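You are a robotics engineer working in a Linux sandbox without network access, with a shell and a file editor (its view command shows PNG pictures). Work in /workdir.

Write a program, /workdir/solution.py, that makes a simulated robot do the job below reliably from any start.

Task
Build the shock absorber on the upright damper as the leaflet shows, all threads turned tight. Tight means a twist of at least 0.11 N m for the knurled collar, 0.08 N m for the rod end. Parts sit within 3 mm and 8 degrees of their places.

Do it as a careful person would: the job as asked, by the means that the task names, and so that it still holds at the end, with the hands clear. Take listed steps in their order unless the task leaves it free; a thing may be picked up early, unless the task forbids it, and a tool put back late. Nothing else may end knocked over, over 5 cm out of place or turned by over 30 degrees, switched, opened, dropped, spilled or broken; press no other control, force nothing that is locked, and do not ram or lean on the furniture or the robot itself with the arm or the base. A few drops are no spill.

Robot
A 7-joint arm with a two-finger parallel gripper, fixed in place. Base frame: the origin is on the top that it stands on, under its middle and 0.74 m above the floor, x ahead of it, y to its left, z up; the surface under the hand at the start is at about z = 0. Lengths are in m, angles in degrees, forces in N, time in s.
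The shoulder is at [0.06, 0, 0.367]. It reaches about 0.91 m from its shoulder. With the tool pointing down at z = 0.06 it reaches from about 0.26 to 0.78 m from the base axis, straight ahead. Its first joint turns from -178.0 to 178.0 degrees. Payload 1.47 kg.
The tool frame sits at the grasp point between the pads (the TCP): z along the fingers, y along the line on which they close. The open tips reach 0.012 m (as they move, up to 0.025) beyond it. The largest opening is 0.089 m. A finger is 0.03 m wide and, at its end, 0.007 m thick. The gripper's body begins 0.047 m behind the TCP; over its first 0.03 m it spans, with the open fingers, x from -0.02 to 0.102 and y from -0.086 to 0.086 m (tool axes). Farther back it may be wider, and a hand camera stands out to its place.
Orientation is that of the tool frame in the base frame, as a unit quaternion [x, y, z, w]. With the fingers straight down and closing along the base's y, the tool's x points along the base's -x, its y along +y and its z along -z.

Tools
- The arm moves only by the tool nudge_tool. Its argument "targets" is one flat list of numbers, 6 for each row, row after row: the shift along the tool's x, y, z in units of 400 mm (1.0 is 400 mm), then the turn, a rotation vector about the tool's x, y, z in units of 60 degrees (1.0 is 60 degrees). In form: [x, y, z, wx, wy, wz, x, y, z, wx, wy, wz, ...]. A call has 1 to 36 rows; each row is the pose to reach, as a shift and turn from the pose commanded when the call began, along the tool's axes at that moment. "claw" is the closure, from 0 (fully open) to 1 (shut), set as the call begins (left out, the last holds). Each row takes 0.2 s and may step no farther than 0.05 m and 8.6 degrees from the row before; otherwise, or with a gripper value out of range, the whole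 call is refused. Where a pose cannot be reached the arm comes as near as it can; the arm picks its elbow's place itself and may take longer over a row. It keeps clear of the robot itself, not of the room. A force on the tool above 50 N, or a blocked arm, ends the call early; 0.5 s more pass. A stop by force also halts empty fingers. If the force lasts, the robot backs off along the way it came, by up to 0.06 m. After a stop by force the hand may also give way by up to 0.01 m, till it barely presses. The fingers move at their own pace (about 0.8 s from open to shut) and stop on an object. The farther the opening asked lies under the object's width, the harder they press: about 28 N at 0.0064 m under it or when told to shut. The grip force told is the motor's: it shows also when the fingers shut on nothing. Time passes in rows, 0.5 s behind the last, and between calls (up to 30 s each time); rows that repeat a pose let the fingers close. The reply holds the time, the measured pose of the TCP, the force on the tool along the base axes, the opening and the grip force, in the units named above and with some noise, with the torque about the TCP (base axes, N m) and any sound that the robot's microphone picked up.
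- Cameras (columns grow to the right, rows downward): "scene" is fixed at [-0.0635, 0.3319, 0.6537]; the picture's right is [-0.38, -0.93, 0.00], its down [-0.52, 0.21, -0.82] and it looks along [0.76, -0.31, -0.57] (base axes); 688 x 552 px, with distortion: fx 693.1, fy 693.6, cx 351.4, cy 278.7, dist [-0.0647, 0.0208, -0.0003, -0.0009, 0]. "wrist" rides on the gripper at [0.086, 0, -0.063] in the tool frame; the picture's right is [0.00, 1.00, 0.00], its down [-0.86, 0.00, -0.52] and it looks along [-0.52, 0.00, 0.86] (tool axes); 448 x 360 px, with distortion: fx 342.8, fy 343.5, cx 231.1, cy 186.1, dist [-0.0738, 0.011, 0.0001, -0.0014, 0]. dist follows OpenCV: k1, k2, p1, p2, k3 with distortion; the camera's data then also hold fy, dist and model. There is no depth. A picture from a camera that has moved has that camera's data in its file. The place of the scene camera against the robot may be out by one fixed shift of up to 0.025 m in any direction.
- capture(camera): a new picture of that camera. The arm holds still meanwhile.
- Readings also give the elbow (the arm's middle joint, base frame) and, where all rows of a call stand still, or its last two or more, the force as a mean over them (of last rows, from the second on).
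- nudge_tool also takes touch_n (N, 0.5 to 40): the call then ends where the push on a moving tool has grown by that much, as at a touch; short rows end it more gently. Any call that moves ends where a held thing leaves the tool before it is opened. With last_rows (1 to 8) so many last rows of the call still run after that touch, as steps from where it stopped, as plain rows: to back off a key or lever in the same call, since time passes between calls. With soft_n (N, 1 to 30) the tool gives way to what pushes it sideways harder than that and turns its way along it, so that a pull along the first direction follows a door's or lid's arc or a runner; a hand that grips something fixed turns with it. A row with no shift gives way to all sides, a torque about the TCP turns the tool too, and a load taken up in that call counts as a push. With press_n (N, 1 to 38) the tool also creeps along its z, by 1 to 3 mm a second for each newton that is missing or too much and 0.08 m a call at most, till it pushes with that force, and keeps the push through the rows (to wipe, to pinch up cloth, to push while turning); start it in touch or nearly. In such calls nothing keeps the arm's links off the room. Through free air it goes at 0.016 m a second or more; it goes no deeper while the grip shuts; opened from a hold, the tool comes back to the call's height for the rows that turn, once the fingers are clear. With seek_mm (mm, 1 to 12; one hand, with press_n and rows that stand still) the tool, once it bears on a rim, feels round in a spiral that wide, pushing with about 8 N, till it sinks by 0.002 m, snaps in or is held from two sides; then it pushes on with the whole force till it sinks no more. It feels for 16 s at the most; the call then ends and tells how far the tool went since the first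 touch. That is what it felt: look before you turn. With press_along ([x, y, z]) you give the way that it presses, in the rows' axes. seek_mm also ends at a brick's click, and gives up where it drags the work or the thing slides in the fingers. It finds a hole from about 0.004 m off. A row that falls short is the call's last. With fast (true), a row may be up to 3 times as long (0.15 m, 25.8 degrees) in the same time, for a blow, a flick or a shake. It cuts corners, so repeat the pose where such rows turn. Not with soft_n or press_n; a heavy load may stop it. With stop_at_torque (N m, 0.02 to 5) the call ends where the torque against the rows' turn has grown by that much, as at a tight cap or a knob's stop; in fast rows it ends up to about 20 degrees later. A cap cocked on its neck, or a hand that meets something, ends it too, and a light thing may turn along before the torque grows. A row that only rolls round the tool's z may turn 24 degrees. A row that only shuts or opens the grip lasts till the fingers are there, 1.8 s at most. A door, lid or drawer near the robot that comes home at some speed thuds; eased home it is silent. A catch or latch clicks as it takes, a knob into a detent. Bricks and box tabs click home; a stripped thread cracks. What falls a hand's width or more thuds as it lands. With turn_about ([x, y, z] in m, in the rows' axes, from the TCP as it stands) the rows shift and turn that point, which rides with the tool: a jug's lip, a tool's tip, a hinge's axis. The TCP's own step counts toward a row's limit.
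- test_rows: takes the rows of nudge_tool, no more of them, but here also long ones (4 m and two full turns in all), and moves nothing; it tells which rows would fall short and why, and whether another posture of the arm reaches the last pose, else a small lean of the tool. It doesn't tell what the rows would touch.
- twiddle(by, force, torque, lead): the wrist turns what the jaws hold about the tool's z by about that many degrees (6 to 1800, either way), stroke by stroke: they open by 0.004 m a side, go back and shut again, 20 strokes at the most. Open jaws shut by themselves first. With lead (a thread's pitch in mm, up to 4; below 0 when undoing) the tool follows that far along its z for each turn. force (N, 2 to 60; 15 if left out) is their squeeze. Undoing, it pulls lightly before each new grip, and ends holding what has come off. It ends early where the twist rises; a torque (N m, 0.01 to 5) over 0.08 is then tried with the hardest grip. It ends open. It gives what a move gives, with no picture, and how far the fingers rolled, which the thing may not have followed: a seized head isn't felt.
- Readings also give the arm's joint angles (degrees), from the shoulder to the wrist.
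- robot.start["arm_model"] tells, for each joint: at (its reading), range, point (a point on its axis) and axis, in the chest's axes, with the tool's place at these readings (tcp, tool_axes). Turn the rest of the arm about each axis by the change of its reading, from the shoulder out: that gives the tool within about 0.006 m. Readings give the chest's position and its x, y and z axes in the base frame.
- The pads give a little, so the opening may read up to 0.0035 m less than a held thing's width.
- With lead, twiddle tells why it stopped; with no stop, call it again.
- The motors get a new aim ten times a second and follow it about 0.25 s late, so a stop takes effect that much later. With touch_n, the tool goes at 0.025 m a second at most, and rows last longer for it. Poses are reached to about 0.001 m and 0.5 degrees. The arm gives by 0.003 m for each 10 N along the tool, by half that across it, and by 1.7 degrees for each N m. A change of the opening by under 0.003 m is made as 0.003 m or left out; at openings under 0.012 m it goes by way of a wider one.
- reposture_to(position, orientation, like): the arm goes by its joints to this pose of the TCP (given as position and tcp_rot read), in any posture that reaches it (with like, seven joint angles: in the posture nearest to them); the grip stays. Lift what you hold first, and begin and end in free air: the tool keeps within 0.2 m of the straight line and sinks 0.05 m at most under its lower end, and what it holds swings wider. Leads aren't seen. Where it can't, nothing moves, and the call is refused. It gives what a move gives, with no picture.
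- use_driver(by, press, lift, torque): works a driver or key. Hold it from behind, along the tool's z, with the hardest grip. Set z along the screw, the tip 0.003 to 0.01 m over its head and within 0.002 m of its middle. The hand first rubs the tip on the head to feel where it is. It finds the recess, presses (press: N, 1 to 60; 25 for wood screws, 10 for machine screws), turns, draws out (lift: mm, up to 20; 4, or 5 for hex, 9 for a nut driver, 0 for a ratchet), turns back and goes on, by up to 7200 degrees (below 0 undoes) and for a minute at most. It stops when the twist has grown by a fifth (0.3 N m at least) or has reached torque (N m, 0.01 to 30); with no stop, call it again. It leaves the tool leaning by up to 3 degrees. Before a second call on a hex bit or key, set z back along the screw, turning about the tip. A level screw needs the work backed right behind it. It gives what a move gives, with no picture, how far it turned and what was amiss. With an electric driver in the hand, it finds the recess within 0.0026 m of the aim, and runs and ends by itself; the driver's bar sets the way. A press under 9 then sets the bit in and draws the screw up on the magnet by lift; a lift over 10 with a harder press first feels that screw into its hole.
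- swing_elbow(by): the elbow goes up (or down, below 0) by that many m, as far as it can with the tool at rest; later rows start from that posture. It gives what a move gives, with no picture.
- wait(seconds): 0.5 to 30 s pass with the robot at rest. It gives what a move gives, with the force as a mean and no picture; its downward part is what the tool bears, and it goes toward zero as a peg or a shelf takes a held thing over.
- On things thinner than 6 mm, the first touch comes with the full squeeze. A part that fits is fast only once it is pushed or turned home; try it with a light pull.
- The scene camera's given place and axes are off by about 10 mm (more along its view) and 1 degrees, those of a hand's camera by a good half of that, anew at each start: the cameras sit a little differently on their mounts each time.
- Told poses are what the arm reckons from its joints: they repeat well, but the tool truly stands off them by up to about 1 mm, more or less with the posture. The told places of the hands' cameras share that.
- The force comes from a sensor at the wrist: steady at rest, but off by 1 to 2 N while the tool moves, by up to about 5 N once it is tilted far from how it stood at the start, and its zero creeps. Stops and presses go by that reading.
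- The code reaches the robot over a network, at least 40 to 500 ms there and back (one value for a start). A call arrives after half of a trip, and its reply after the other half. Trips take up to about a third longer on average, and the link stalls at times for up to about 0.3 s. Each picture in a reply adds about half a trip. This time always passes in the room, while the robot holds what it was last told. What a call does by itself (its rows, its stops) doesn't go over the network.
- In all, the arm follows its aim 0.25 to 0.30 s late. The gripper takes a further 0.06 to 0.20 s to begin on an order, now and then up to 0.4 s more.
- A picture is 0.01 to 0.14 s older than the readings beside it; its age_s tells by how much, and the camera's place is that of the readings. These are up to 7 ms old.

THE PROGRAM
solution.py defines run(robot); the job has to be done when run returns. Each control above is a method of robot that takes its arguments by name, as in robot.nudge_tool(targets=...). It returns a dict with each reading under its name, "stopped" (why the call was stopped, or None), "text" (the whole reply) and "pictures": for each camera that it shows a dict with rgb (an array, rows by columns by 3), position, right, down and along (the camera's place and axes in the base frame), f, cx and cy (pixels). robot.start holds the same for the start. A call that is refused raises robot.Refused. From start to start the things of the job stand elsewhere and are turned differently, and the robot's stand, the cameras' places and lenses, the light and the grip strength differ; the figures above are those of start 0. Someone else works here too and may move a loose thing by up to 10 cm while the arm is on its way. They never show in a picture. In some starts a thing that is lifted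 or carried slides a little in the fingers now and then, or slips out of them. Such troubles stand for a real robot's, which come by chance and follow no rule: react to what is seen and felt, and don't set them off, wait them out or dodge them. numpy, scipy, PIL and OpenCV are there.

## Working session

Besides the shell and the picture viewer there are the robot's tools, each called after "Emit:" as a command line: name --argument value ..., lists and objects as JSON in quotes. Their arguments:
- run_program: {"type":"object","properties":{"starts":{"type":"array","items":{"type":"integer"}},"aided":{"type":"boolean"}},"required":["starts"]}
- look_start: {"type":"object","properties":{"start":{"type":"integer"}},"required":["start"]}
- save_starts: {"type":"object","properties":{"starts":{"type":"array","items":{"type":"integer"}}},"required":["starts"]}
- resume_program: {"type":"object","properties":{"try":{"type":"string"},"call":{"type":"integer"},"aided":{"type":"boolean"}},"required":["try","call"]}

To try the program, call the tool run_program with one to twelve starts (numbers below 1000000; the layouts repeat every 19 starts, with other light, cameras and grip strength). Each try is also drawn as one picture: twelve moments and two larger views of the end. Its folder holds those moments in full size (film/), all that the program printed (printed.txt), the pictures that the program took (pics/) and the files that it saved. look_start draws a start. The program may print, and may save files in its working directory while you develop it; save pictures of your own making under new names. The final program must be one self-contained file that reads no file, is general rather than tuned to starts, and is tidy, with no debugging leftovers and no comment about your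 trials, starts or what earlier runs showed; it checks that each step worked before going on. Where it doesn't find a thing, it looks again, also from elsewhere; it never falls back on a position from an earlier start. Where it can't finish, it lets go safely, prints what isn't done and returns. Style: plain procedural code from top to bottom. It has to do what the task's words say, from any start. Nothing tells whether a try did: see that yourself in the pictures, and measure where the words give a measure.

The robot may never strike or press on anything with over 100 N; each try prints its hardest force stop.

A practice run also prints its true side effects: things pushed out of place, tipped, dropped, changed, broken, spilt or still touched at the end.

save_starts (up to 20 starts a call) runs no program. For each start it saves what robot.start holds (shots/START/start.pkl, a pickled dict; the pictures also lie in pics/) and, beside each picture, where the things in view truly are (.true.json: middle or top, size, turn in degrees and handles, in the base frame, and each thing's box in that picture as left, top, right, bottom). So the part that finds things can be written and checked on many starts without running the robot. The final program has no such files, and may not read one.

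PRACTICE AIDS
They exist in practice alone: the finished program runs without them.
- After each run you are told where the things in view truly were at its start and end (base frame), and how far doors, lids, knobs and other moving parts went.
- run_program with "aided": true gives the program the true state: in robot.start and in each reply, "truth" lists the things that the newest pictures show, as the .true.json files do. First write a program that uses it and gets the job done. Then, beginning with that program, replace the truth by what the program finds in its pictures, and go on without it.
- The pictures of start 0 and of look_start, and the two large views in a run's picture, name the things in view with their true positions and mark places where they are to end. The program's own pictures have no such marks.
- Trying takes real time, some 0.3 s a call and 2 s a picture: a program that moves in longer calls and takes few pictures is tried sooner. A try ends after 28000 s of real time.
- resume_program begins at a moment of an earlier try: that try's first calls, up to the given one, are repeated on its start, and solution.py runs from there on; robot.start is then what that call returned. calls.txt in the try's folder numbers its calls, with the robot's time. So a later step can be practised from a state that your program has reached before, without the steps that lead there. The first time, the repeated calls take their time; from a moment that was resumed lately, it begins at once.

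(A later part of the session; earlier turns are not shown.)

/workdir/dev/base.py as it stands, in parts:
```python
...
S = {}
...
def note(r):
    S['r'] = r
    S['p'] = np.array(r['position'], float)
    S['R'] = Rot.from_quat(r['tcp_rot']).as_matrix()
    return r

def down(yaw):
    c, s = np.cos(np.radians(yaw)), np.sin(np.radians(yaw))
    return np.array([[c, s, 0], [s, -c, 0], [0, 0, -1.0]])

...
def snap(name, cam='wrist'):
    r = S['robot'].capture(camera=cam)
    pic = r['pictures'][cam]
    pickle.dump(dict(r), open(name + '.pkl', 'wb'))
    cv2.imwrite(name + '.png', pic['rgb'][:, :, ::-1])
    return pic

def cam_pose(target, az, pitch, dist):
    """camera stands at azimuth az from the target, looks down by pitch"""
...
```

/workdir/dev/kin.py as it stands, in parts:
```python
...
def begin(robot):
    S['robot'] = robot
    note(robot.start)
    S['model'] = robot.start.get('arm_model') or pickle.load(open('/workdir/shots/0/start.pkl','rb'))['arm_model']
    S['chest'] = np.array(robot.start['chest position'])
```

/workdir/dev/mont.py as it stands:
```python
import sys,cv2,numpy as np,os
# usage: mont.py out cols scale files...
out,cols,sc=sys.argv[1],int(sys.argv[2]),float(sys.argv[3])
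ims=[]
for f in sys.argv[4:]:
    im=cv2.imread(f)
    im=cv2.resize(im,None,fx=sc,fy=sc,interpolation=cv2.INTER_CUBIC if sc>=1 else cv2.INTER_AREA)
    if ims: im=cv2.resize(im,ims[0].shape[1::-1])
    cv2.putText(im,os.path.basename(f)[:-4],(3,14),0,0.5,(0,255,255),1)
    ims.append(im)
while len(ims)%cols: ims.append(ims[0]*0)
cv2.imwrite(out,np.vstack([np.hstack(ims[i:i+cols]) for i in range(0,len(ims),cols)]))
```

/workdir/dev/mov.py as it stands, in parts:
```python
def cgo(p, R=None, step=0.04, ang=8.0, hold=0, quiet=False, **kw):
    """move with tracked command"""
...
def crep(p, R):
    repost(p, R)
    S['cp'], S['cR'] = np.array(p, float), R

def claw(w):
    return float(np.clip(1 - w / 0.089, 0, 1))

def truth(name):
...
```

View /workdir/w/a.png

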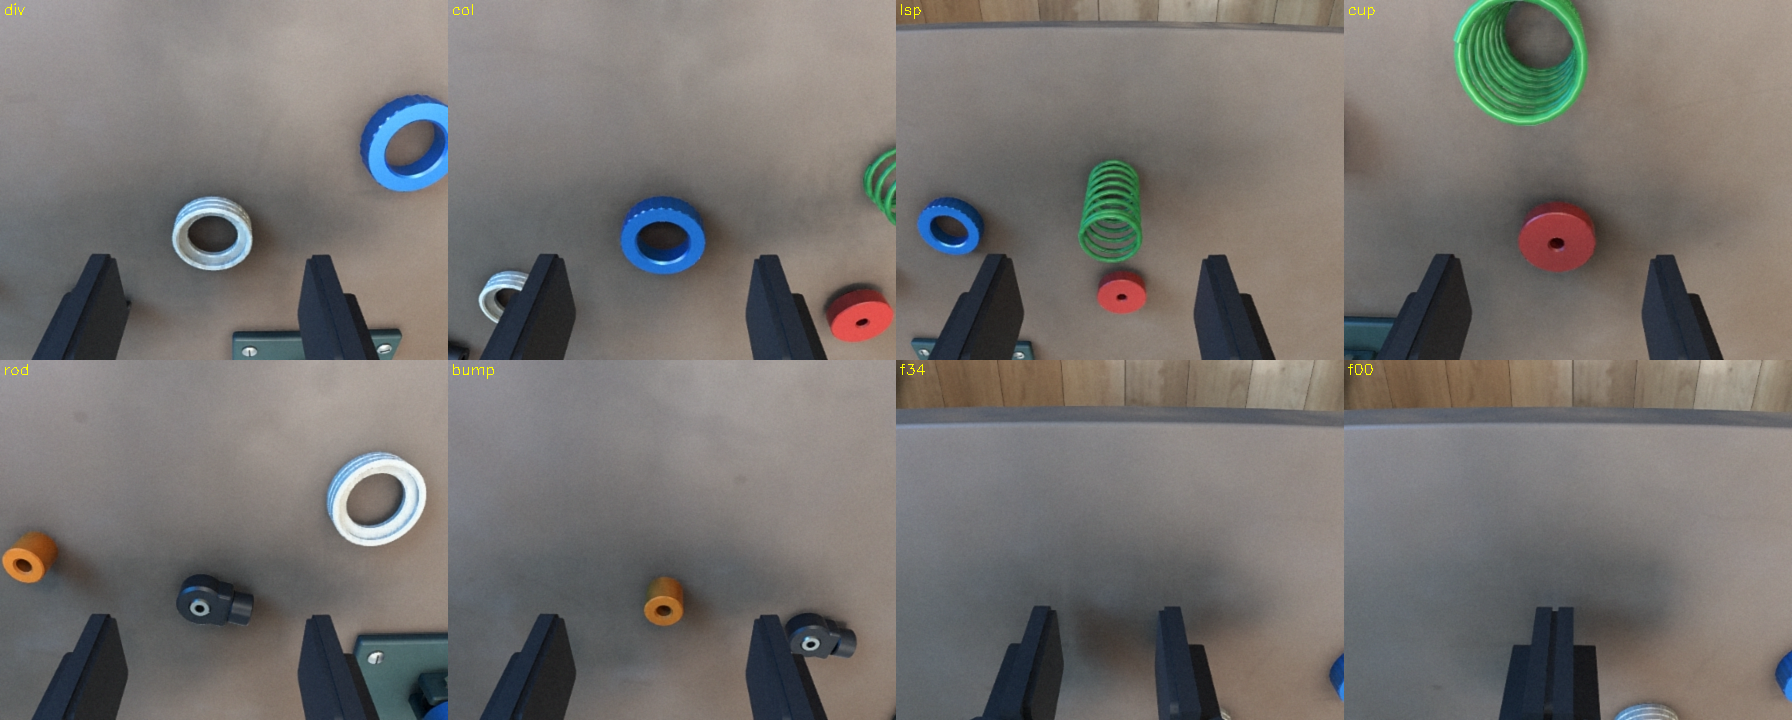

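```bash
cd /workdir; cat >> dev/mov.py <<'EOF'

def lean(yaw, tilt):
    return down(yaw) @ Rot.from_euler('y', -tilt, degrees=True).as_matrix()

def grip(w, n=3):
    return cgo(S['cp'], claw=claw(w), hold=n - 1)

def turn(pivot, deg, dz=0.0, rate=8.0, **kw):
    n = int(np.ceil(abs(deg) / rate))
    ax = S['cR'].T @ [0, 0, 1.0]
    rows = [list(ax * dz * k / n / 0.4) + list(ax * deg * k / n / 60) for k in range(1, n + 1)]
    r = note(S['robot'].nudge_tool(targets=[float(v) for row in rows for v in row], turn_about=[float(v) for v in S['cR'].T @ (pivot - S['cp'])], **kw))
    if r['stopped']:
        S['cp'], S['cR'] = S['p'].copy(), S['R'].copy()
    else:
        Q = Rot.from_euler('z', deg, degrees=True).as_matrix()
        S['cp'] = pivot + Q @ (S['cp'] - pivot) + [0, 0, dz]
        S['cR'] = Q @ S['cR']
    tz = r['torque'][2] + np.cross(S['p'] - pivot, r['ft_force'])[2]
    print('turn', deg, 'yaw %.1f' % np.degrees(np.arctan2(S['R'][1, 0], S['R'][0, 0])), 'err', np.round((S['p'] - S['cp']) * 1000, 1), 'z', r['position'][2], 'F', r['ft_force'], 'T', r['torque'], 'tz %.3f' % tz, 'w', r['grip_width'], r['stopped'], 't', r['time'], r.get('sound'))
    return r
EOF
cat > dev/e4.py <<'EOF'
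D = np.array([0.5645, -0.0192, 0])
def run(robot):
    begin(robot)
    crep([0.55, 0.1, 0.30], down(90))
    cgo([0.582, 0.12, 0.06], claw=claw(0.05))
    cgo([0.582, 0.12, 0.0265], step=0.01)
    grip(0.02)
    snap('g0')
    cgo([0.582, 0.12, 0.175])
    cgo(D + [0, 0, 0.175])
    snap('g1')
    cgo(D + [0, 0, 0.125])
    snap('g2')
    cgo(D + [0, 0, 0.091], step=0.004, touch_n=4)
    snap('g3')
    truth('knurled collar')
    grip(0.05)
    snap('g4')
    truth('knurled collar')
    R = lean(90, 22)
    print(R)
    G = np.array([-0.005, 0, 0.016])
    cgo(D + [0, 0, 0.07] - R @ G, R)
    cgo(D + [0, 0, 0.0445] - R @ G, R, step=0.004, touch_n=4)
    snap('g5'); snap('s5', 'scene')
    for k in range(3):
        turn(D, 60 if k == 0 else 120)
        grip(0.02)
        for j in range(4):
            r = turn(D, -30, stop_at_torque=0.08)
            if r['stopped']:
                break
        print(r['text'])
        truth('knurled collar')
        snap('h%d' % k)
        if r['stopped']:
            break
        grip(0.046)
EOF
cat dev/base.py dev/kin.py dev/mov.py dev/e4.py > solution.py; python3 -c "
exec(open('solution.py').read()); print(lean(90,22))"
```

```text
[[ 5.67736370e-17  1.00000000e+00 -2.29380383e-17]
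 [ 9.27183855e-01 -6.12323400e-17 -3.74606593e-01]
 [-3.74606593e-01  0.00000000e+00 -9.27183855e-01]]
```

Emit:
run_program --starts '[0]' --aided true

```text
start 0: the program ran to its end; ended at 60 s after 47 calls; force stops 0; side effects: none; picture: runs/007_start0/film.png
truly, at the start (base frame, m): short spring middle [0.599, -0.086, 0.011], turned 87.0 degrees; spring divider middle [0.512, 0.079, 0.005], turned -142.0 degrees; bump stop middle [0.387, 0.057, 0.007], turned 68.0 degrees; long spring middle [0.672, 0.147, 0.024], turned 160.0 degrees; spring cup middle [0.676, 0.072, 0.006], turned 105.0 degrees; knurled collar middle [0.582, 0.12, 0.005], turned -11.0 degrees; rod end middle [0.456, 0.036, 0.006], turned -103.0 degrees; leaflet middle [0.531, -0.219, 0.133], turned -180.0 degrees
truly, at the end (base frame, m): short spring middle [0.599, -0.086, 0.011], turned 87.0 degrees; spring divider middle [0.512, 0.079, 0.005], turned -142.0 degrees; bump stop middle [0.387, 0.057, 0.007], turned 68.0 degrees; long spring middle [0.672, 0.147, 0.024], turned 160.0 degrees; spring cup middle [0.676, 0.072, 0.006], turned 105.0 degrees; knurled collar middle [0.565, -0.02, 0.041], turned -17.0 degrees; rod end middle [0.456, 0.036, 0.006], turned -103.0 degrees; leaflet middle [0.531, -0.219, 0.133], turned -180.0 degrees
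9.7 err [0.  1.  0.5] z 0.058 F [2.0, 2.7, 0.2] T [0.04, -0.02, 0.03] tz -0.005 w 0.0333 None t 40.4 None
turn -30 yaw 89.8 err [0.7 1.2 0.2] z 0.0577 F [2.8, 2.8, 0.1] T [0.06, 0.07, 0.0] tz -0.031 w 0.0333 None t 41.8 None
turn -30 yaw 59.9 err [1.4 1.  0.2] z 0.0577 F [3.8, 0.0, 0.0] T [0.24, -0.08, 0.02] tz -0.019 w 0.0333 None t 43.2 None
turn -30 yaw 30.0 err [1.9 0.7 0.1] z 0.0576 F [6.5, -0.5, 0.2] T [0.28, -0.12, -0.03] tz -0.075 w 0.0328 None t 44.6 None
time: 44.6
position: [0.5756, -0.0132, 0.0576]
tcp_rot: [0.949, 0.254, -0.182, 0.049]
ft_force: [6.5, -0.5, 0.2]
torque: [0.28, -0.12, -0.03]
grip_width: 0.0328
grasp_force: 27.7
joint angles: [18.5, 48.5, -19.2, 94.7, 5.3, 58.3, -30.6]
elbow: [0.305, 0.0641, 0.524]
joints allow a turn about the tool's z of: [230.0, -170.0]
chest position: [-0.0, 0.0, 0.3669]
chest axes: [[1.0, 0.0, -0.0001], [0.0, 1.0, 0.0], [0.0001, 0.0, 1.0]]
   truth knurled collar [0.565, -0.02, 0.042] 103.0 0 [0.037, 0.046]
go [ 0.5737 -0.0139  0.0575] err [2.1 0.6 0.1] [ 0.12 -0.28 -0.62] F [0.2, -1.2, 0.0] T [0.17, 0.01, -0.07] w 0.0459 0.1 None t 47.0
turn 120 yaw 149.8 err [-0.4  0.2  0.1] z 0.0576 F [0.0, 0.7, 0.1] T [-0.08, 0.01, -0.04] tz -0.047 w 0.0459 None t 50.6 None
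go [ 0.5553 -0.0139  0.0575] err [-0.5  0.5  0.1] [ 0.27 -0.04  0.05] F [0.9, 2.0, 0.6] T [-0.06, 0.03, -0.02] w 0.0333 27.8 None t 52.2
turn -30 yaw 119.9 err [0.3 1.3 0.1] z 0.0576 F [1.7, 2.3, 0.0] T [0.05, 0.01, 0.02] tz -0.009 w 0.0328 None t 53.5 None
turn -30 yaw 89.9 err [ 0.6  1.1 -0.1] z 0.0574 F [3.1, 2.6, -0.1] T [0.03, 0.04, 0.04] tz 0.005 w 0.0328 None t 54.9 None
turn -30 yaw 59.9 err [ 1.5  1.  -0.4] z 0.0571 F [4.1, 1.5, -0.1] T [0.17, 0.01, 0.04] tz 0.008 w 0.0328 None t 56.3 None
turn -30 yaw 29.9 err [ 1.8  0.6 -0.3] z 0.0572 F [6.2, -0.3, -0.1] T [0.24, -0.1, -0.02] tz -0.060 w 0.0328 None t 57.7 None
time: 57.7
position: [0.5755, -0.0133, 0.0572]
tcp_rot: [0.949, 0.253, -0.182, 0.048]
ft_force: [6.2, -0.3, -0.1]
torque: [0.24, -0.1, -0.02]
grip_width: 0.0328
grasp_force: 28.3
joint angles: [18.4, 48.5, -19.2, 94.6, 5.4, 58.3, -30.6]
elbow: [0.3051, 0.0631, 0.524]
joints allow a turn about the tool's z of: [230.0, -170.0]
chest position: [-0.0, 0.0, 0.3669]
chest axes: [[1.0, 0.0, -0.0001], [0.0, 1.0, 0.0], [0.0001, 0.0, 1.0]]
   truth knurled collar [0.565, -0.02, 0.041] -17.0 0 [0.037, 0.046]
go [ 0.5737 -0.0139  0.0575] err [ 1.8  0.5 -0.3] [ 0.16 -0.27 -0.4 ] F [0.2, -1.0, -0.1] T [0.13, 0.02, -0.04] w 0.0459 0.0 None t 60.3
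```

```bash
cd /workdir; R=runs/007_start0; grep -E '^(go|turn|   truth)' $R/printed.txt | head -30| cut -c1-220; python3 dev/mont.py w/a.png 4 1 $R/{g0,g1,g2,g3,g4,g5,h2,s5}.png
```

```text
go [0.582 0.12  0.06 ] err [-0.3  0.7  0.2] [-0.16  0.    0.16] F [0.2, -0.2, 0.2] T [0.04, 0.04, 0.0] w 0.0501 0.0 None t 7.1
go [0.582  0.12   0.0265] err [-0.2  0.  -0.4] [-0.   -0.16  0.16] F [0.2, 0.0, 0.3] T [0.01, 0.02, 0.0] w 0.0501 0.0 None t 8.4
go [0.582  0.12   0.0265] err [ 0.1  0.1 -0.2] [-0.   -0.16  0.16] F [0.0, -0.1, 0.1] T [0.02, 0.01, 0.0] w 0.0333 28.0 None t 10.0
go [0.582 0.12  0.175] err [ 0.1 -0.4  0.4] [-0.   -0.16  0.16] F [0.1, 0.1, 0.1] T [-0.02, 0.01, 0.0] w 0.0333 27.7 None t 11.7
go [ 0.5645 -0.0192  0.175 ] err [-0.5  0.5 -0.2] [-0.   -0.16  0.16] F [0.0, 0.4, 0.0] T [-0.04, 0.0, 0.0] w 0.0333 28.0 None t 13.1
go [ 0.5645 -0.0192  0.125 ] err [ 0.6 -0.3  0.2] [-0.   -0.16  0.  ] F [0.2, -0.2, 0.1] T [0.03, 0.01, 0.0] w 0.0333 27.8 None t 14.1
go [ 0.5645 -0.0192  0.091 ] err [ 0.1  0.  -0.1] [-0.08 -0.08  0.08] F [0.3, -0.2, 0.0] T [0.02, 0.0, 0.01] w 0.0333 27.8 None t 16.6
   truth knurled collar [0.564, -0.02, 0.069] -12.0 0 [0.065, 0.074]
go [ 0.5645 -0.0192  0.091 ] err [0.1 0.  0. ] [-0.08 -0.08  0.08] F [0.0, -0.1, 0.4] T [0.02, 0.0, 0.0] w 0.0504 0.1 None t 18.5
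   truth knurled collar [0.565, -0.02, 0.043] -19.0 0 [0.038, 0.047]
go [ 0.5645 -0.0086  0.083 ] err [0.3 0.1 0.3] [-0.02  0.16 -0.03] F [0.1, -0.5, 0.2] T [0.1, 0.01, 0.0] w 0.0504 0.0 None t 20.0
go [ 0.5645 -0.0086  0.0575] err [ 0.  -0.  -0.1] [-0.02  0.16 -0.03] F [0.3, -0.5, 0.0] T [0.08, 0.03, -0.01] w 0.0504 0.2 None t 22.0
turn 60 yaw 150.1 err [-0.3  0.2 -0.4] z 0.0571 F [0.1, 0.6, 0.4] T [-0.05, 0.03, -0.02] tz -0.026 w 0.0504 None t 24.4 None
go [ 0.5553 -0.0139  0.0575] err [ 0.1  0.4 -0.2] [-0.09 -0.06 -0.01] F [0.9, 2.1, 0.6] T [-0.02, 0.01, 0.0] w 0.0333 27.7 None t 26.2
turn -30 yaw 120.0 err [ 0.3  0.8 -0.4] z 0.0571 F [2.8, 1.5, 0.2] T [0.0, 0.01, 0.01] tz -0.026 w 0.0333 None t 27.5 None
turn -30 yaw 90.1 err [ 0.8  0.9 -0.5] z 0.057 F [4.9, 1.2, 0.1] T [0.1, 0.0, 0.07] tz 0.015 w 0.0333 None t 28.9 None
turn -30 yaw 60.0 err [ 1.1  0.8 -0.7] z 0.0568 F [6.1, -1.1, 0.0] T [0.29, 0.0, 0.05] tz -0.018 w 0.0333 None t 30.4 None
turn -30 yaw 29.9 err [ 1.5  0.5 -0.7] z 0.0568 F [7.9, -2.0, 0.1] T [0.37, -0.06, -0.01] tz -0.077 w 0.0333 None t 31.8 None
   truth knurled collar [0.565, -0.02, 0.042] -138.0 0 [0.038, 0.047]
go [ 0.5737 -0.0139  0.0575] err [ 1.6  0.4 -0.7] [ 0.12 -0.02 -0.28] F [0.1, -1.3, 0.2] T [0.19, 0.01, -0.05] w 0.0459 0.1 None t 33.8
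turn 120 yaw 150.3 err [-0.5  0.1  0.4] z 0.0579 F [0.3, 0.6, 0.3] T [-0.08, 0.06, -0.05] tz -0.057 w 0.0459 None t 37.4 None
go [ 0.5553 -0.0139  0.0575] err [-0.2  0.6  0.6] [ 0.11 -0.11  0.14] F [0.9, 2.3, 0.9] T [-0.04, 0.01, -0.03] w 0.0333 27.9 None t 39.0
turn -30 yaw 119.7 err [0.  1.  0.5] z 0.058 F [2.0, 2.7, 0.2] T [0.04, -0.02, 0.03] tz -0.005 w 0.0333 None t 40.4 None
turn -30 yaw 89.8 err [0.7 1.2 0.2] z 0.0577 F [2.8, 2.8, 0.1] T [0.06, 0.07, 0.0] tz -0.031 w 0.0333 None t 41.8 None
turn -30 yaw 59.9 err [1.4 1.  0.2] z 0.0577 F [3.8, 0.0, 0.0] T [0.24, -0.08, 0.02] tz -0.019 w 0.0333 None t 43.2 None
turn -30 yaw 30.0 err [1.9 0.7 0.1] z 0.0576 F [6.5, -0.5, 0.2] T [0.28, -0.12, -0.03] tz -0.075 w 0.0328 None t 44.6 None
   truth knurled collar [0.565, -0.02, 0.042] 103.0 0 [0.037, 0.046]
go [ 0.5737 -0.0139  0.0575] err [2.1 0.6 0.1] [ 0.12 -0.28 -0.62] F [0.2, -1.2, 0.0] T [0.17, 0.01, -0.07] w 0.0459 0.1 None t 47.0
turn 120 yaw 149.8 err [-0.4  0.2  0.1] z 0.0576 F [0.0, 0.7, 0.1] T [-0.08, 0.01, -0.04] tz -0.047 w 0.0459 None t 50.6 None
go [ 0.5553 -0.0139  0.0575] err [-0.5  0.5  0.1] [ 0.27 -0.04  0.05] F [0.9, 2.0, 0.6] T [-0.06, 0.03, -0.02] w 0.0333 27.8 None t 52.2
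```

View /workdir/w/a.png

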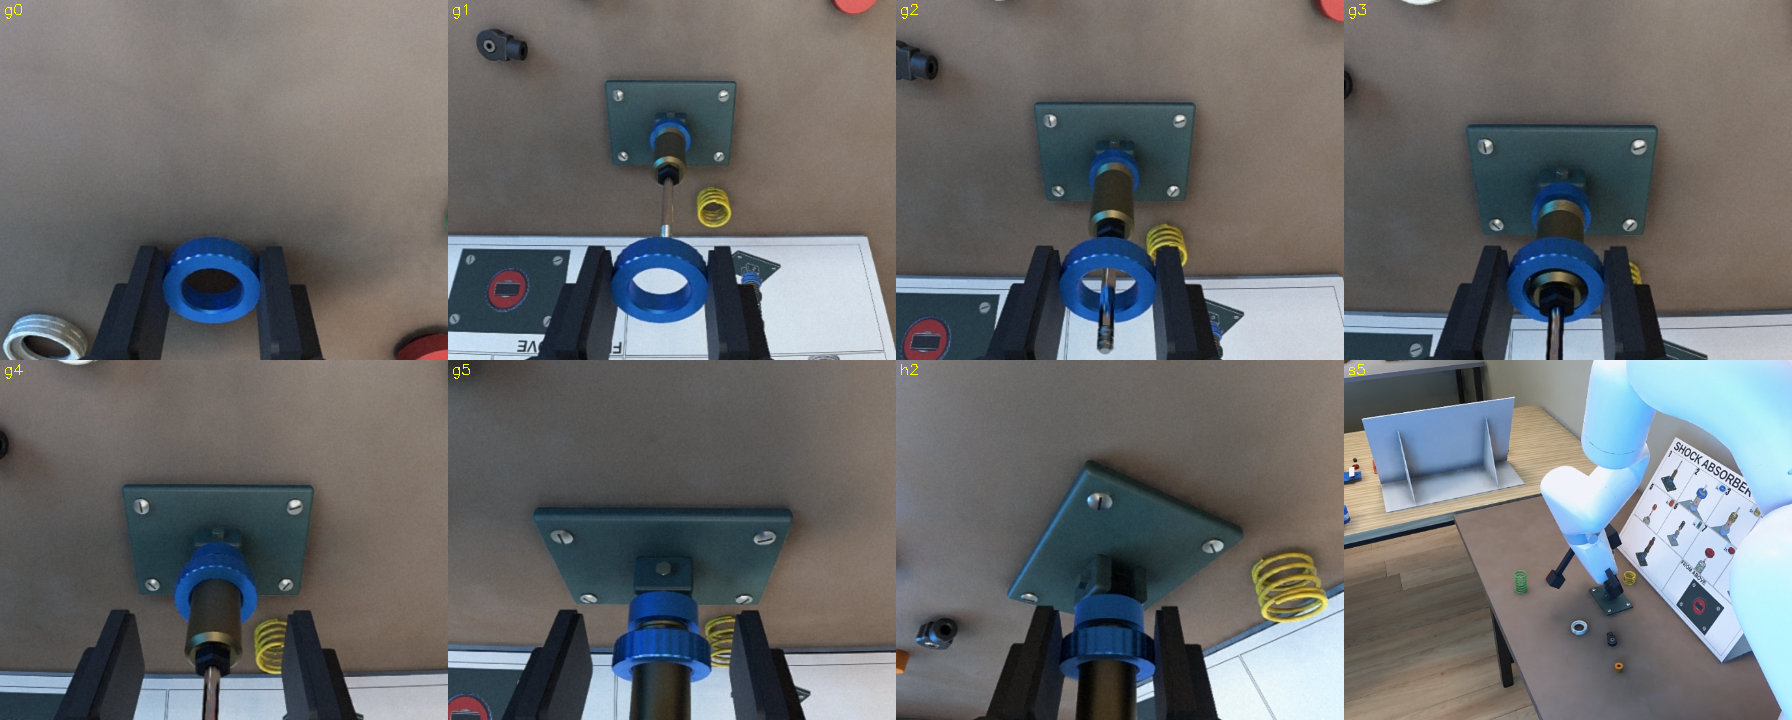

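```bash
cd /workdir; cat > dev/e5.py <<'EOF'
D = np.array([0.5653, -0.0195, 0])
def run(robot):
    begin(robot)
    S['cp'], S['cR'] = S['p'].copy(), S['R'].copy()
    G = np.array([-0.005, 0, 0.016])
    z = 0.0425
    R = lean(30, 22)
    cgo(D + [0, 0, z] - R @ G, R)
    for k in range(12):
        turn(D, 120)
        cgo(D + [0, 0, z] - lean(150, 22) @ G, lean(150, 22), claw=claw(0.02), hold=2)
        for j in range(4):
            r = turn(D, -30, dz=-0.0015 / 12, stop_at_torque=0.08)
            if r['stopped']:
                break
        z -= 0.0005
        truth('knurled collar')
        if r['stopped']:
            print(r['text'])
            snap('h')
            break
        grip(0.046)
EOF
cat dev/base.py dev/kin.py dev/mov.py dev/e5.py > solution.py; tail -3 runs/007_start0/calls.txt
```

```text
45 57.7 s capture
46 57.8 s capture
47 60.3 s nudge_tool
```

Emit:
resume_program --try "runs/007_start0" --call 47 --aided true

```text
start 0: the program ran to its end; ended at 161 s after 62 calls; force stops 0; side effects: shock collar is still touched; picture: runs/008_start0/film.png
truly, at the start (base frame, m): short spring middle [0.599, -0.086, 0.011], turned 87.0 degrees; spring divider middle [0.512, 0.079, 0.005], turned -142.0 degrees; bump stop middle [0.387, 0.057, 0.007], turned 68.0 degrees; long spring middle [0.672, 0.147, 0.024], turned 160.0 degrees; spring cup middle [0.676, 0.072, 0.006], turned 105.0 degrees; knurled collar middle [0.582, 0.12, 0.005], turned -11.0 degrees; rod end middle [0.456, 0.036, 0.006], turned -103.0 degrees; leaflet middle [0.531, -0.219, 0.133], turned -180.0 degrees
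truly, at the end (base frame, m): short spring middle [0.599, -0.086, 0.011], turned 87.0 degrees; spring divider middle [0.512, 0.079, 0.005], turned -142.0 degrees; bump stop middle [0.387, 0.057, 0.007], turned 68.0 degrees; long spring middle [0.672, 0.147, 0.024], turned 160.0 degrees; spring cup middle [0.676, 0.072, 0.006], turned 105.0 degrees; knurled collar middle [0.565, -0.02, 0.038], turned -165.0 degrees; rod end middle [0.456, 0.036, 0.006], turned -103.0 degrees; leaflet middle [0.531, -0.219, 0.133], turned -180.0 degrees
t 135.5 None
turn -30 yaw 60.5 err [0.2 0.9 1.1] z 0.0537 F [4.7, 1.0, -0.6] T [0.24, -0.08, 0.03] tz -0.012 w 0.0328 None t 136.9 None
turn -30 yaw 30.4 err [0.6 0.8 1. ] z 0.0535 F [4.7, 1.2, -0.4] T [0.22, -0.16, -0.03] tz -0.047 w 0.0328 None t 138.3 None
   truth knurled collar [0.565, -0.02, 0.038] -15.0 0 [0.034, 0.043]
go [ 0.5745 -0.0142  0.0525] err [0.7 0.8 1. ] [ 0.01 -0.15  0.24] F [0.2, -1.1, -0.2] T [0.15, 0.04, -0.05] w 0.0459 0.2 None t 140.2
turn 120 yaw 150.6 err [-1.  -0.1  1.4] z 0.0539 F [0.1, 0.9, -0.1] T [-0.1, 0.02, -0.04] tz -0.050 w 0.0459 None t 143.8 None
go [ 0.5561 -0.0142  0.0525] err [-0.8  0.8  1.9] [0.02 0.17 0.36] F [1.1, 3.2, 1.0] T [-0.12, 0.01, 0.02] w 0.0328 27.6 None t 145.4
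turn -30 yaw 120.3 err [-0.3  0.9  1.8] z 0.0541 F [1.3, 3.4, 1.3] T [0.1, -0.06, 0.05] tz 0.018 w 0.0328 None t 146.8 None
turn -30 yaw 90.5 err [0.1 1.2 1.6] z 0.0538 F [3.7, 2.7, 0.4] T [0.14, -0.04, 0.05] tz 0.007 w 0.0328 None t 148.2 None
turn -30 yaw 60.3 err [0.3 1.2 1.6] z 0.0537 F [5.1, 1.4, -0.3] T [0.25, -0.1, 0.05] tz 0.005 w 0.0328 None t 149.5 None
turn -30 yaw 30.4 err [0.4 0.9 1.5] z 0.0535 F [6.9, 0.8, -0.3] T [0.21, -0.21, -0.01] tz -0.045 w 0.0328 None t 150.9 None
   truth knurled collar [0.565, -0.02, 0.038] -135.0 0 [0.033, 0.042]
go [ 0.5745 -0.0142  0.052 ] err [0.5 0.9 1.5] [ 0.03 -0.12  0.37] F [0.1, -1.0, -0.3] T [0.13, 0.03, -0.04] w 0.0459 0.0 None t 153.4
turn 120 yaw 150.5 err [-1.7  0.2  1. ] z 0.053 F [0.7, 0.7, 0.1] T [-0.09, 0.11, -0.04] tz -0.051 w 0.0459 None t 157.0 None
go [ 0.5561 -0.0142  0.052 ] err [-0.9  0.9  1.3] [-0.17  0.33  0.31] F [1.8, 3.0, -0.1] T [-0.07, 0.03, -0.02] w 0.0328 27.9 None t 158.6
turn -30 yaw 120.5 err [0. 0. 0.] z 0.0533 F [1.1, 0.8, -0.1] T [-0.04, 0.01, -0.01] tz -0.026 w 0.0328 stopped in row 4: the torque grew by the amount asked; the commanded pose is now the measured one t 160.4 None
   truth knurled collar [0.565, -0.02, 0.038] -165.0 0 [0.033, 0.042]
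time: 160.4
position: [0.5594, -0.0091, 0.0533]
tcp_rot: [0.488, 0.852, -0.097, 0.164]
ft_force: [1.1, 0.8, -0.1]
torque: [-0.04, 0.01, -0.01]
grip_width: 0.0328
grasp_force: 28.0
joint angles: [16.4, 34.6, -15.0, 125.2, -44.9, 16.1, -73.0]
elbow: [0.2639, 0.0459, 0.5789]
joints allow a turn about the tool's z of: [330.0, -110.0]
chest position: [-0.0, 0.0, 0.3669]
chest axes: [[1.0, 0.0, 0.0], [0.0, 1.0, 0.0], [0.0, 0.0, 1.0]]
stopped in row 4: the torque grew by the amount asked; the commanded pose is now the measured one
```

```bash
cd /workdir; tail -4 runs/008_start0/calls.txt; cat > dev/e6.py <<'EOF'
D = np.array([0.5656, -0.0190, 0])
def run(robot):
    begin(robot)
    S['cp'], S['cR'] = S['p'].copy(), S['R'].copy()
    G = np.array([-0.005, 0, 0.016])
    z = 0.040
    n = 0
    for k in range(4):
        for j in range(20 if k == 0 else 24):
            r = turn(D, -5, dz=-0.0015 / 72)
            tz = r['torque'][2] + np.cross(S['p'] - D, r['ft_force'])[2]
            if abs(tz) > 0.1:
                n += 1
                truth('knurled collar')
            if n > 14:
                print(r['text'])
                return
        grip(0.046)
        turn(D, 100 if k == 0 else 120)
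        cgo(D + [0, 0, z] - lean(150, 22) @ G, lean(150, 22), claw=claw(0.02), hold=2)
EOF
cat dev/base.py dev/kin.py dev/mov.py dev/e6.py > solution.py
```

```text
106 158.6 s nudge_tool
107 160.4 s nudge_tool
108 160.4 s capture
109 160.5 s capture
```

Emit:
resume_program --try "runs/008_start0" --call 107 --aided true

```text
start 0: the program ran to its end; ended at 228 s after 86 calls; force stops 0; side effects: shock collar is still touched; picture: runs/009_start0/film.png
truly, at the start (base frame, m): short spring middle [0.599, -0.086, 0.011], turned 87.0 degrees; spring divider middle [0.512, 0.079, 0.005], turned -142.0 degrees; bump stop middle [0.387, 0.057, 0.007], turned 68.0 degrees; long spring middle [0.672, 0.147, 0.024], turned 160.0 degrees; spring cup middle [0.676, 0.072, 0.006], turned 105.0 degrees; knurled collar middle [0.582, 0.12, 0.005], turned -11.0 degrees; rod end middle [0.456, 0.036, 0.006], turned -103.0 degrees; leaflet middle [0.531, -0.219, 0.133], turned -180.0 degrees
truly, at the end (base frame, m): short spring middle [0.599, -0.086, 0.011], turned 87.0 degrees; spring divider middle [0.512, 0.079, 0.005], turned -142.0 degrees; bump stop middle [0.387, 0.057, 0.007], turned 68.0 degrees; long spring middle [0.672, 0.147, 0.024], turned 160.0 degrees; spring cup middle [0.676, 0.072, 0.006], turned 105.0 degrees; knurled collar middle [0.565, -0.02, 0.037], turned -19.0 degrees; rod end middle [0.456, 0.036, 0.006], turned -103.0 degrees; leaflet middle [0.531, -0.219, 0.133], turned -180.0 degrees
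ne t 217.0 None
   truth knurled collar [0.565, -0.02, 0.037] -19.0 0 [0.032, 0.041]
turn -5 yaw 94.9 err [-0.5 -0.1  0.6] z 0.0533 F [-2.1, -1.4, 0.0] T [-0.02, 0.01, 0.1] tz 0.124 w 0.0336 None t 217.8 None
   truth knurled collar [0.565, -0.02, 0.037] -19.0 0 [0.032, 0.041]
turn -5 yaw 89.7 err [-0.4  1.1  0.7] z 0.0534 F [-2.6, 1.5, 0.5] T [0.01, -0.03, -0.03] tz -0.000 w 0.0333 None t 218.8 None
turn -5 yaw 85.2 err [-0.3 -0.2  0.7] z 0.0534 F [-2.1, -0.6, -0.6] T [0.01, 0.01, 0.29] tz 0.311 w 0.0328 None t 219.6 None
   truth knurled collar [0.565, -0.02, 0.037] -19.0 0 [0.032, 0.041]
turn -5 yaw 80.5 err [-0.3 -0.1  0.6] z 0.0533 F [-0.5, -2.4, -0.3] T [0.02, 0.12, 0.4] tz 0.402 w 0.0336 None t 220.5 None
   truth knurled collar [0.565, -0.02, 0.037] -19.0 0 [0.032, 0.041]
turn -5 yaw 75.7 err [-0.1  1.2  0.7] z 0.0533 F [-2.0, 1.5, -0.7] T [0.07, 0.05, 0.21] tz 0.237 w 0.0336 None t 222.1 None
   truth knurled collar [0.565, -0.02, 0.037] -19.0 0 [0.032, 0.041]
turn -5 yaw 70.1 err [-0.4 -0.1  0.8] z 0.0534 F [-2.0, 0.2, -0.3] T [0.14, 0.01, 0.17] tz 0.190 w 0.0339 None t 223.0 None
   truth knurled collar [0.565, -0.02, 0.037] -19.0 0 [0.032, 0.041]
turn -5 yaw 64.9 err [-0.8 -0.9  1.1] z 0.0537 F [-4.3, -0.2, -0.3] T [0.05, -0.06, 0.1] tz 0.137 w 0.0336 None t 224.0 None
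   truth knurled collar [0.565, -0.02, 0.037] -19.0 0 [0.032, 0.041]
turn -5 yaw 60.1 err [-0.4 -0.7  1.4] z 0.054 F [-2.7, -0.1, -0.5] T [0.06, 0.01, -0.02] tz 0.002 w 0.0333 None t 224.9 None
turn -5 yaw 55.4 err [-0.1  0.2  1.3] z 0.0539 F [-3.0, 0.2, -0.7] T [0.1, 0.03, 0.34] tz 0.368 w 0.0328 None t 225.8 None
   truth knurled collar [0.565, -0.02, 0.037] -19.0 0 [0.032, 0.041]
turn -5 yaw 50.8 err [0.2 0.5 1.7] z 0.0542 F [-2.3, 1.1, -0.8] T [0.11, -0.01, 0.38] tz 0.407 w 0.0333 None t 226.7 None
   truth knurled collar [0.565, -0.02, 0.037] -19.0 0 [0.032, 0.041]
turn -5 yaw 45.3 err [-0.5 -0.6  1.8] z 0.0543 F [-3.0, 0.7, -0.3] T [0.17, 0.03, 0.26] tz 0.286 w 0.0339 None t 227.6 None
   truth knurled collar [0.565, -0.02, 0.037] -19.0 0 [0.032, 0.041]
time: 227.6
position: [0.5726, -0.0121, 0.0543]
tcp_rot: [0.906, 0.378, -0.174, 0.073]
ft_force: [-3.0, 0.7, -0.3]
torque: [0.17, 0.03, 0.26]
grip_width: 0.0339
grasp_force: 28.0
joint angles: [14.5, 45.3, -12.1, 99.5, -6.7, 52.6, -35.8]
elbow: [0.2993, 0.0501, 0.537]
joints allow a turn about the tool's z of: [250.0, -160.0]
chest position: [-0.0, 0.0, 0.3669]
chest axes: [[1.0, 0.0, 0.0], [0.0, 1.0, 0.0], [0.0, 0.0, 1.0]]
```

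```bash
cd /workdir; grep -E '^(go|turn|   truth)' runs/009_start0/printed.txt | cut -c1-160 | sed 's/ err \[[^]]*\]//; s/ w 0.*None t/ t/' | tail -70
```

```text
turn -5 yaw 35.4 z 0.0529 F [1.4, -2.5, -0.4] T [0.11, 0.0, 0.01] tz -0.022 t 173.7 None
turn -5 yaw 30.5 z 0.0527 F [1.2, -2.2, -0.4] T [0.11, 0.0, 0.01] tz -0.018 t 174.5 None
turn -5 yaw 25.6 z 0.0527 F [2.2, -2.4, -0.3] T [0.09, -0.03, 0.02] tz -0.015 t 175.2 None
turn -5 yaw 20.6 z 0.0529 F [2.1, -3.0, -0.4] T [0.14, -0.02, 0.0] tz -0.039 t 176.0 None
go [ 0.5761 -0.0147  0.0529] [ 0.11 -0.02  0.02] F [-0.1, -1.0, -0.5] T [0.11, 0.02, -0.03] t 177.4
turn 100 yaw 120.6 z 0.0529 F [0.0, 0.2, -0.1] T [-0.03, -0.02, 0.0] tz -0.001 t 180.6 None
go [ 0.5564 -0.0137  0.053 ] [0.14 0.37 0.02] F [-3.4, 1.5, -0.2] T [-0.07, 0.05, -0.05] t 182.4
turn -5 yaw 145.2 z 0.053 F [-3.7, 1.4, -0.3] T [-0.04, 0.06, -0.06] tz -0.049 t 183.2 None
turn -5 yaw 140.0 z 0.0525 F [-2.8, 2.0, -0.2] T [-0.05, 0.01, 0.0] tz 0.002 t 184.0 None
turn -5 yaw 135.1 z 0.0528 F [-2.4, 1.8, -0.2] T [-0.03, 0.05, -0.05] tz -0.046 t 184.9 None
turn -5 yaw 130.1 z 0.0527 F [-2.4, 2.1, -0.3] T [-0.01, 0.11, -0.01] tz -0.005 t 185.7 None
turn -5 yaw 125.0 z 0.0527 F [-3.4, 1.5, -0.3] T [-0.06, 0.04, -0.02] tz 0.002 t 186.7 None
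turn -5 yaw 120.0 z 0.0526 F [-2.1, 2.0, -0.4] T [0.0, 0.16, 0.0] tz 0.009 t 187.5 None
turn -5 yaw 115.0 z 0.0525 F [-2.7, 1.8, -0.1] T [-0.01, 0.01, 0.0] tz 0.019 t 188.3 None
turn -5 yaw 110.1 z 0.0526 F [-2.9, 1.8, -0.3] T [-0.01, 0.09, 0.01] tz 0.034 t 189.1 None
turn -5 yaw 104.8 z 0.0527 F [-1.6, 2.0, -0.3] T [-0.01, 0.18, -0.01] tz 0.001 t 189.9 None
turn -5 yaw 100.4 z 0.0526 F [-2.0, 1.8, -0.3] T [0.06, 0.03, 0.01] tz 0.029 t 190.7 None
turn -5 yaw 94.9 z 0.0526 F [-2.1, 2.5, -0.6] T [0.05, -0.02, 0.01] tz 0.031 t 191.6 None
turn -5 yaw 90.3 z 0.0526 F [-1.8, 2.4, -0.3] T [0.11, 0.01, 0.0] tz 0.020 t 192.3 None
turn -5 yaw 85.1 z 0.0527 F [-2.1, 2.4, -0.3] T [0.16, 0.01, 0.0] tz 0.026 t 193.1 None
turn -5 yaw 79.9 z 0.0526 F [-1.0, 2.1, -0.4] T [0.14, 0.03, 0.01] tz 0.025 t 194.0 None
turn -5 yaw 75.3 z 0.0525 F [-0.7, 2.6, -0.5] T [0.12, -0.02, 0.0] tz 0.015 t 194.8 None
turn -5 yaw 70.1 z 0.0523 F [-0.8, 2.7, -0.5] T [0.14, -0.02, -0.01] tz 0.009 t 195.6 None
turn -5 yaw 64.6 z 0.0524 F [1.1, 1.9, -0.3] T [0.16, 0.03, 0.01] tz 0.007 t 196.3 None
turn -5 yaw 60.0 z 0.0525 F [1.3, 2.2, -0.4] T [0.16, 0.01, -0.01] tz -0.011 t 197.2 None
turn -5 yaw 55.2 z 0.0526 F [2.0, 1.1, -0.5] T [0.15, -0.01, 0.02] tz 0.009 t 198.0 None
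turn -5 yaw 49.9 z 0.0527 F [2.3, 1.0, -0.5] T [0.22, -0.09, 0.01] tz -0.004 t 198.8 None
turn -5 yaw 45.1 z 0.0526 F [2.1, 1.3, -0.2] T [0.17, -0.08, -0.01] tz -0.017 t 199.6 None
turn -5 yaw 39.7 z 0.0523 F [3.7, 1.6, -0.5] T [0.21, -0.13, -0.01] tz -0.024 t 200.3 None
turn -5 yaw 34.9 z 0.0527 F [1.6, 0.9, -0.4] T [0.18, -0.07, 0.01] tz 0.008 t 201.1 None
turn -5 yaw 30.1 z 0.0523 F [2.7, 0.6, -0.4] T [0.18, -0.13, 0.03] tz 0.021 t 201.9 None
go [ 0.5748 -0.0137  0.0525] [ 0.05 -0.02 -0.01] F [0.0, -0.7, -0.5] T [0.08, 0.02, -0.02] t 203.3
turn 120 yaw 150.1 z 0.0534 F [-0.2, 1.0, -0.4] T [-0.16, -0.03, -0.05] tz -0.059 t 206.9 None
go [ 0.5564 -0.0137  0.053 ] [-0.31 -0.   -0.05] F [-0.6, -1.2, 0.0] T [-0.15, -0.03, -0.04] t 208.4
turn -5 yaw 145.2 z 0.0533 F [1.7, -2.0, -0.4] T [-0.14, -0.07, 0.05] tz 0.058 t 209.2 None
turn -5 yaw 140.0 z 0.0534 F [0.3, -1.6, -0.3] T [-0.17, 0.02, 0.05] tz 0.061 t 210.0 None
turn -5 yaw 135.1 z 0.0536 F [0.8, -0.5, -0.4] T [-0.18, 0.04, 0.05] tz 0.048 t 210.9 None
turn -5 yaw 129.8 z 0.0534 F [-1.1, -0.9, -0.4] T [-0.1, -0.05, -0.03] tz -0.014 t 211.7 None
turn -5 yaw 125.1 z 0.0532 F [-0.8, -1.7, -0.3] T [-0.06, -0.02, 0.13] tz 0.148 t 212.5 None
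   truth knurled collar [0.565, -0.02, 0.037] -12.0 0 [0.032, 0.041]
turn -5 yaw 120.3 z 0.0534 F [-0.5, -2.5, -0.2] T [-0.07, 0.01, 0.17] tz 0.189 t 213.4 None
   truth knurled collar [0.565, -0.02, 0.037] -16.0 0 [0.032, 0.041]
turn -5 yaw 115.5 z 0.0534 F [-1.1, -2.2, 0.0] T [-0.08, -0.02, 0.34] tz 0.362 t 214.3 None
   truth knurled collar [0.565, -0.02, 0.037] -19.0 0 [0.032, 0.041]
turn -5 yaw 110.7 z 0.0535 F [-2.4, -1.9, 0.9] T [-0.11, 0.11, 0.37] tz 0.404 t 215.1 None
   truth knurled collar [0.565, -0.02, 0.037] -19.0 0 [0.032, 0.041]
turn -5 yaw 105.4 z 0.0534 F [-2.1, -0.3, -0.3] T [-0.03, 0.04, 0.3] tz 0.325 t 216.0 None
   truth knurled collar [0.565, -0.02, 0.037] -19.0 0 [0.032, 0.041]
turn -5 yaw 99.9 z 0.0534 F [-2.7, -0.6, -0.2] T [0.02, 0.0, 0.16] tz 0.188 t 217.0 None
   truth knurled collar [0.565, -0.02, 0.037] -19.0 0 [0.032, 0.041]
turn -5 yaw 94.9 z 0.0533 F [-2.1, -1.4, 0.0] T [-0.02, 0.01, 0.1] tz 0.124 t 217.8 None
   truth knurled collar [0.565, -0.02, 0.037] -19.0 0 [0.032, 0.041]
turn -5 yaw 89.7 z 0.0534 F [-2.6, 1.5, 0.5] T [0.01, -0.03, -0.03] tz -0.000 t 218.8 None
turn -5 yaw 85.2 z 0.0534 F [-2.1, -0.6, -0.6] T [0.01, 0.01, 0.29] tz 0.311 t 219.6 None
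   truth knurled collar [0.565, -0.02, 0.037] -19.0 0 [0.032, 0.041]
turn -5 yaw 80.5 z 0.0533 F [-0.5, -2.4, -0.3] T [0.02, 0.12, 0.4] tz 0.402 t 220.5 None
   truth knurled collar [0.565, -0.02, 0.037] -19.0 0 [0.032, 0.041]
turn -5 yaw 75.7 z 0.0533 F [-2.0, 1.5, -0.7] T [0.07, 0.05, 0.21] tz 0.237 t 222.1 None
   truth knurled collar [0.565, -0.02, 0.037] -19.0 0 [0.032, 0.041]
turn -5 yaw 70.1 z 0.0534 F [-2.0, 0.2, -0.3] T [0.14, 0.01, 0.17] tz 0.190 t 223.0 None
   truth knurled collar [0.565, -0.02, 0.037] -19.0 0 [0.032, 0.041]
turn -5 yaw 64.9 z 0.0537 F [-4.3, -0.2, -0.3] T [0.05, -0.06, 0.1] tz 0.137 t 224.0 None
   truth knurled collar [0.565, -0.02, 0.037] -19.0 0 [0.032, 0.041]
turn -5 yaw 60.1 z 0.054 F [-2.7, -0.1, -0.5] T [0.06, 0.01, -0.02] tz 0.002 t 224.9 None
turn -5 yaw 55.4 z 0.0539 F [-3.0, 0.2, -0.7] T [0.1, 0.03, 0.34] tz 0.368 t 225.8 None
   truth knurled collar [0.565, -0.02, 0.037] -19.0 0 [0.032, 0.041]
turn -5 yaw 50.8 z 0.0542 F [-2.3, 1.1, -0.8] T [0.11, -0.01, 0.38] tz 0.407 t 226.7 None
   truth knurled collar [0.565, -0.02, 0.037] -19.0 0 [0.032, 0.041]
turn -5 yaw 45.3 z 0.0543 F [-3.0, 0.7, -0.3] T [0.17, 0.03, 0.26] tz 0.286 t 227.6 None
   truth knurled collar [0.565, -0.02, 0.037] -19.0 0 [0.032, 0.041]
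```

```bash
cd /workdir; tail -2 runs/009_start0/calls.txt; cat > dev/e7.py <<'EOF'
D = np.array([0.5652, -0.0195, 0])
def run(robot):
    begin(robot)
    S['cp'], S['cR'] = S['p'].copy(), S['R'].copy()
    grip(0.05)
    turn(D, 45)
    cgo(S['cp'] + [0, 0, 0.04])
    cgo(D + [0, 0, 0.10], down(90))
    cgo(D + [0, 0, 0.18], down(90))
    snap('v_collar')
    for name, xy, dia, zg, zr in [('short spring', [0.599, -0.086], 0.026, 0.036, 0.089), ('spring divider', [0.512, 0.079], 0.032, 0.0265, 0.089),
                                  ('bump stop', [0.387, 0.057], 0.015, 0.028, 0.111), ('long spring', [0.672, 0.147], 0.026, 0.058, 0.124), ('spring cup', [0.676, 0.072], 0.030, 0.029, 0.138)]:
        n = name.replace(' ', '_')
        cgo(xy + [0.18], claw=claw(dia + 0.014), quiet=True)
        cgo(xy + [zg + 0.03], quiet=True)
        snap(n + '0')
        cgo(xy + [zg], step=0.01, quiet=True)
        grip(dia - 0.01)
        cgo(xy + [zg + 0.15], quiet=True)
        cgo(D + [0, 0, zg + 0.15], quiet=True)
        cgo(D + [0, 0, zg + 0.138], quiet=True)
        snap(n + '1')
        truth(name)
        cgo(D + [0, 0, zr], step=0.004, touch_n=3)
        truth(name)
        grip(dia + 0.012)
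        cgo(D + [0, 0, 0.19], quiet=True)
        truth(name)
        snap(n + '2')
    p, R = cam_pose(D + [0, 0, 0.1], 90, 10, 0.17)
    cgo(p + [0, 0.02, 0.05], R)
    cgo(p, R)
    snap('side')
EOF
cat dev/base.py dev/kin.py dev/mov.py dev/e7.py > solution.py
```

```text
192 227.6 s nudge_tool
193 227.6 s capture
```

Emit:
resume_program --try "runs/009_start0" --call 192 --aided true

```text
start 0: the program ran to its end; ended at 323 s after 89 calls; force stops 0; side effects: none; picture: runs/010_start0/film.png
truly, at the start (base frame, m): short spring middle [0.599, -0.086, 0.011], turned 87.0 degrees; spring divider middle [0.512, 0.079, 0.005], turned -142.0 degrees; bump stop middle [0.387, 0.057, 0.007], turned 68.0 degrees; long spring middle [0.672, 0.147, 0.024], turned 160.0 degrees; spring cup middle [0.676, 0.072, 0.006], turned 105.0 degrees; knurled collar middle [0.582, 0.12, 0.005], turned -11.0 degrees; rod end middle [0.456, 0.036, 0.006], turned -103.0 degrees; leaflet middle [0.531, -0.219, 0.133], turned -180.0 degrees
truly, at the end (base frame, m): short spring middle [0.565, -0.019, 0.052], turned 86.0 degrees; spring divider middle [0.565, -0.02, 0.065], turned -140.0 degrees; bump stop middle [0.355, -0.011, 0.007], turned 65.0 degrees; long spring middle [0.565, -0.02, 0.09], turned 160.0 degrees; spring cup middle [0.565, -0.02, 0.116], turned 104.0 degrees; knurled collar middle [0.565, -0.02, 0.037], turned -19.0 degrees; rod end middle [0.456, 0.036, 0.006], turned -103.0 degrees; leaflet middle [0.531, -0.219, 0.133], turned -180.0 degrees
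.0963] err [-0.1  0.  -0.1] [0. 0. 0.] F [-0.6, 0.4, -0.3] T [-0.06, -0.09, 0.0] w 0.0437 0.1 None t 267.1
   truth spring divider [0.565, -0.02, 0.065] -140.0 0 [0.06, 0.069]
go [0.387 0.057 0.028] err [-0.2 -0.3  0.8] [-0.08  0.08 -0.  ] F [-0.4, 0.4, -0.4] T [-0.05, -0.06, 0.01] w 0.0053 0.0 None t 274.6
   truth bump stop [0.355, -0.011, 0.007] 65.0 0 [0.0, 0.013]
go [ 0.5652 -0.0195  0.111 ] err [ 0.5  0.2 41.7] [-0.08  0.08 -0.  ] F [-0.7, 0.2, -0.5] T [-0.03, -0.05, 0.0] w 0.0053 0.5 stopped in row 6: the force on the tool changed by as much as was asked; the commanded pose now lies on the row's line, as far along as the tool got t 281.8
   truth bump stop [0.355, -0.011, 0.007] 65.0 0 [0.0, 0.013]
go [ 0.5657 -0.0193  0.1527] err [0.  0.  0.1] [0. 0. 0.] F [-0.4, 0.2, -0.4] T [-0.02, -0.07, 0.01] w 0.0272 0.1 None t 283.5
   truth bump stop [0.355, -0.011, 0.007] 65.0 0 [0.0, 0.013]
go [0.672 0.147 0.058] err [0.  0.5 1.3] [ 0.08 -0.08  0.  ] F [-0.3, 0.3, -0.2] T [-0.03, -0.07, 0.01] w 0.0255 24.6 None t 292.8
   truth long spring [0.565, -0.021, 0.162] 161.0 0 [0.138, 0.186]
go [ 0.5652 -0.0195  0.124 ] err [-0.2 -0.4  1. ] [ 0.08 -0.08 -0.16] F [-0.4, 0.2, 0.3] T [-0.06, -0.07, 0.01] w 0.0255 24.0 None t 300.9
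   truth long spring [0.565, -0.021, 0.09] 161.0 0 [0.066, 0.114]
go [ 0.5652 -0.0195  0.124 ] err [-0.4 -0.4 -0.1] [ 0.08 -0.08 -0.16] F [-0.2, 0.5, -0.3] T [-0.07, -0.04, 0.0] w 0.0375 0.0 None t 302.6
   truth long spring [0.565, -0.021, 0.09] 161.0 0 [0.066, 0.114]
go [0.676 0.072 0.029] err [-0.5  0.   0.8] [0. 0. 0.] F [-0.4, 0.5, -0.5] T [-0.08, -0.07, 0.01] w 0.0288 24.1 None t 309.8
   truth spring cup [0.564, -0.019, 0.144] 105.0 0 [0.138, 0.15]
go [ 0.5652 -0.0195  0.138 ] err [-0.3 -0.3  1.6] [ 0.08 -0.08  0.  ] F [0.0, 0.3, -0.2] T [-0.05, -0.01, 0.01] w 0.0288 24.0 stopped in row 8: the force on the tool changed by as much as was asked; the commanded pose now lies on the row's line, as far along as the tool got t 316.1
   truth spring cup [0.565, -0.02, 0.116] 105.0 0 [0.11, 0.122]
go [ 0.5649 -0.0198  0.1396] err [0. 0. 0.] [0. 0. 0.] F [-0.2, 0.4, -0.4] T [-0.05, -0.03, 0.01] w 0.0423 0.1 None t 317.6
   truth spring cup [0.565, -0.02, 0.116] 104.0 0 [0.11, 0.122]
go [0.5652 0.0639 0.2028] err [-0.4 -0.6 -0.2] [ 0.22 -0.1  -0.22] F [0.1, -0.5, -0.5] T [0.01, 0.01, 0.01] w 0.0423 0.0 None t 321.5
go [0.5652 0.0439 0.1528] err [0.  1.1 0.2] [ 0.32 -0.14 -0.11] F [0.1, -0.5, -0.4] T [0.0, 0.01, 0.01] w 0.0423 0.1 None t 323.3
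```

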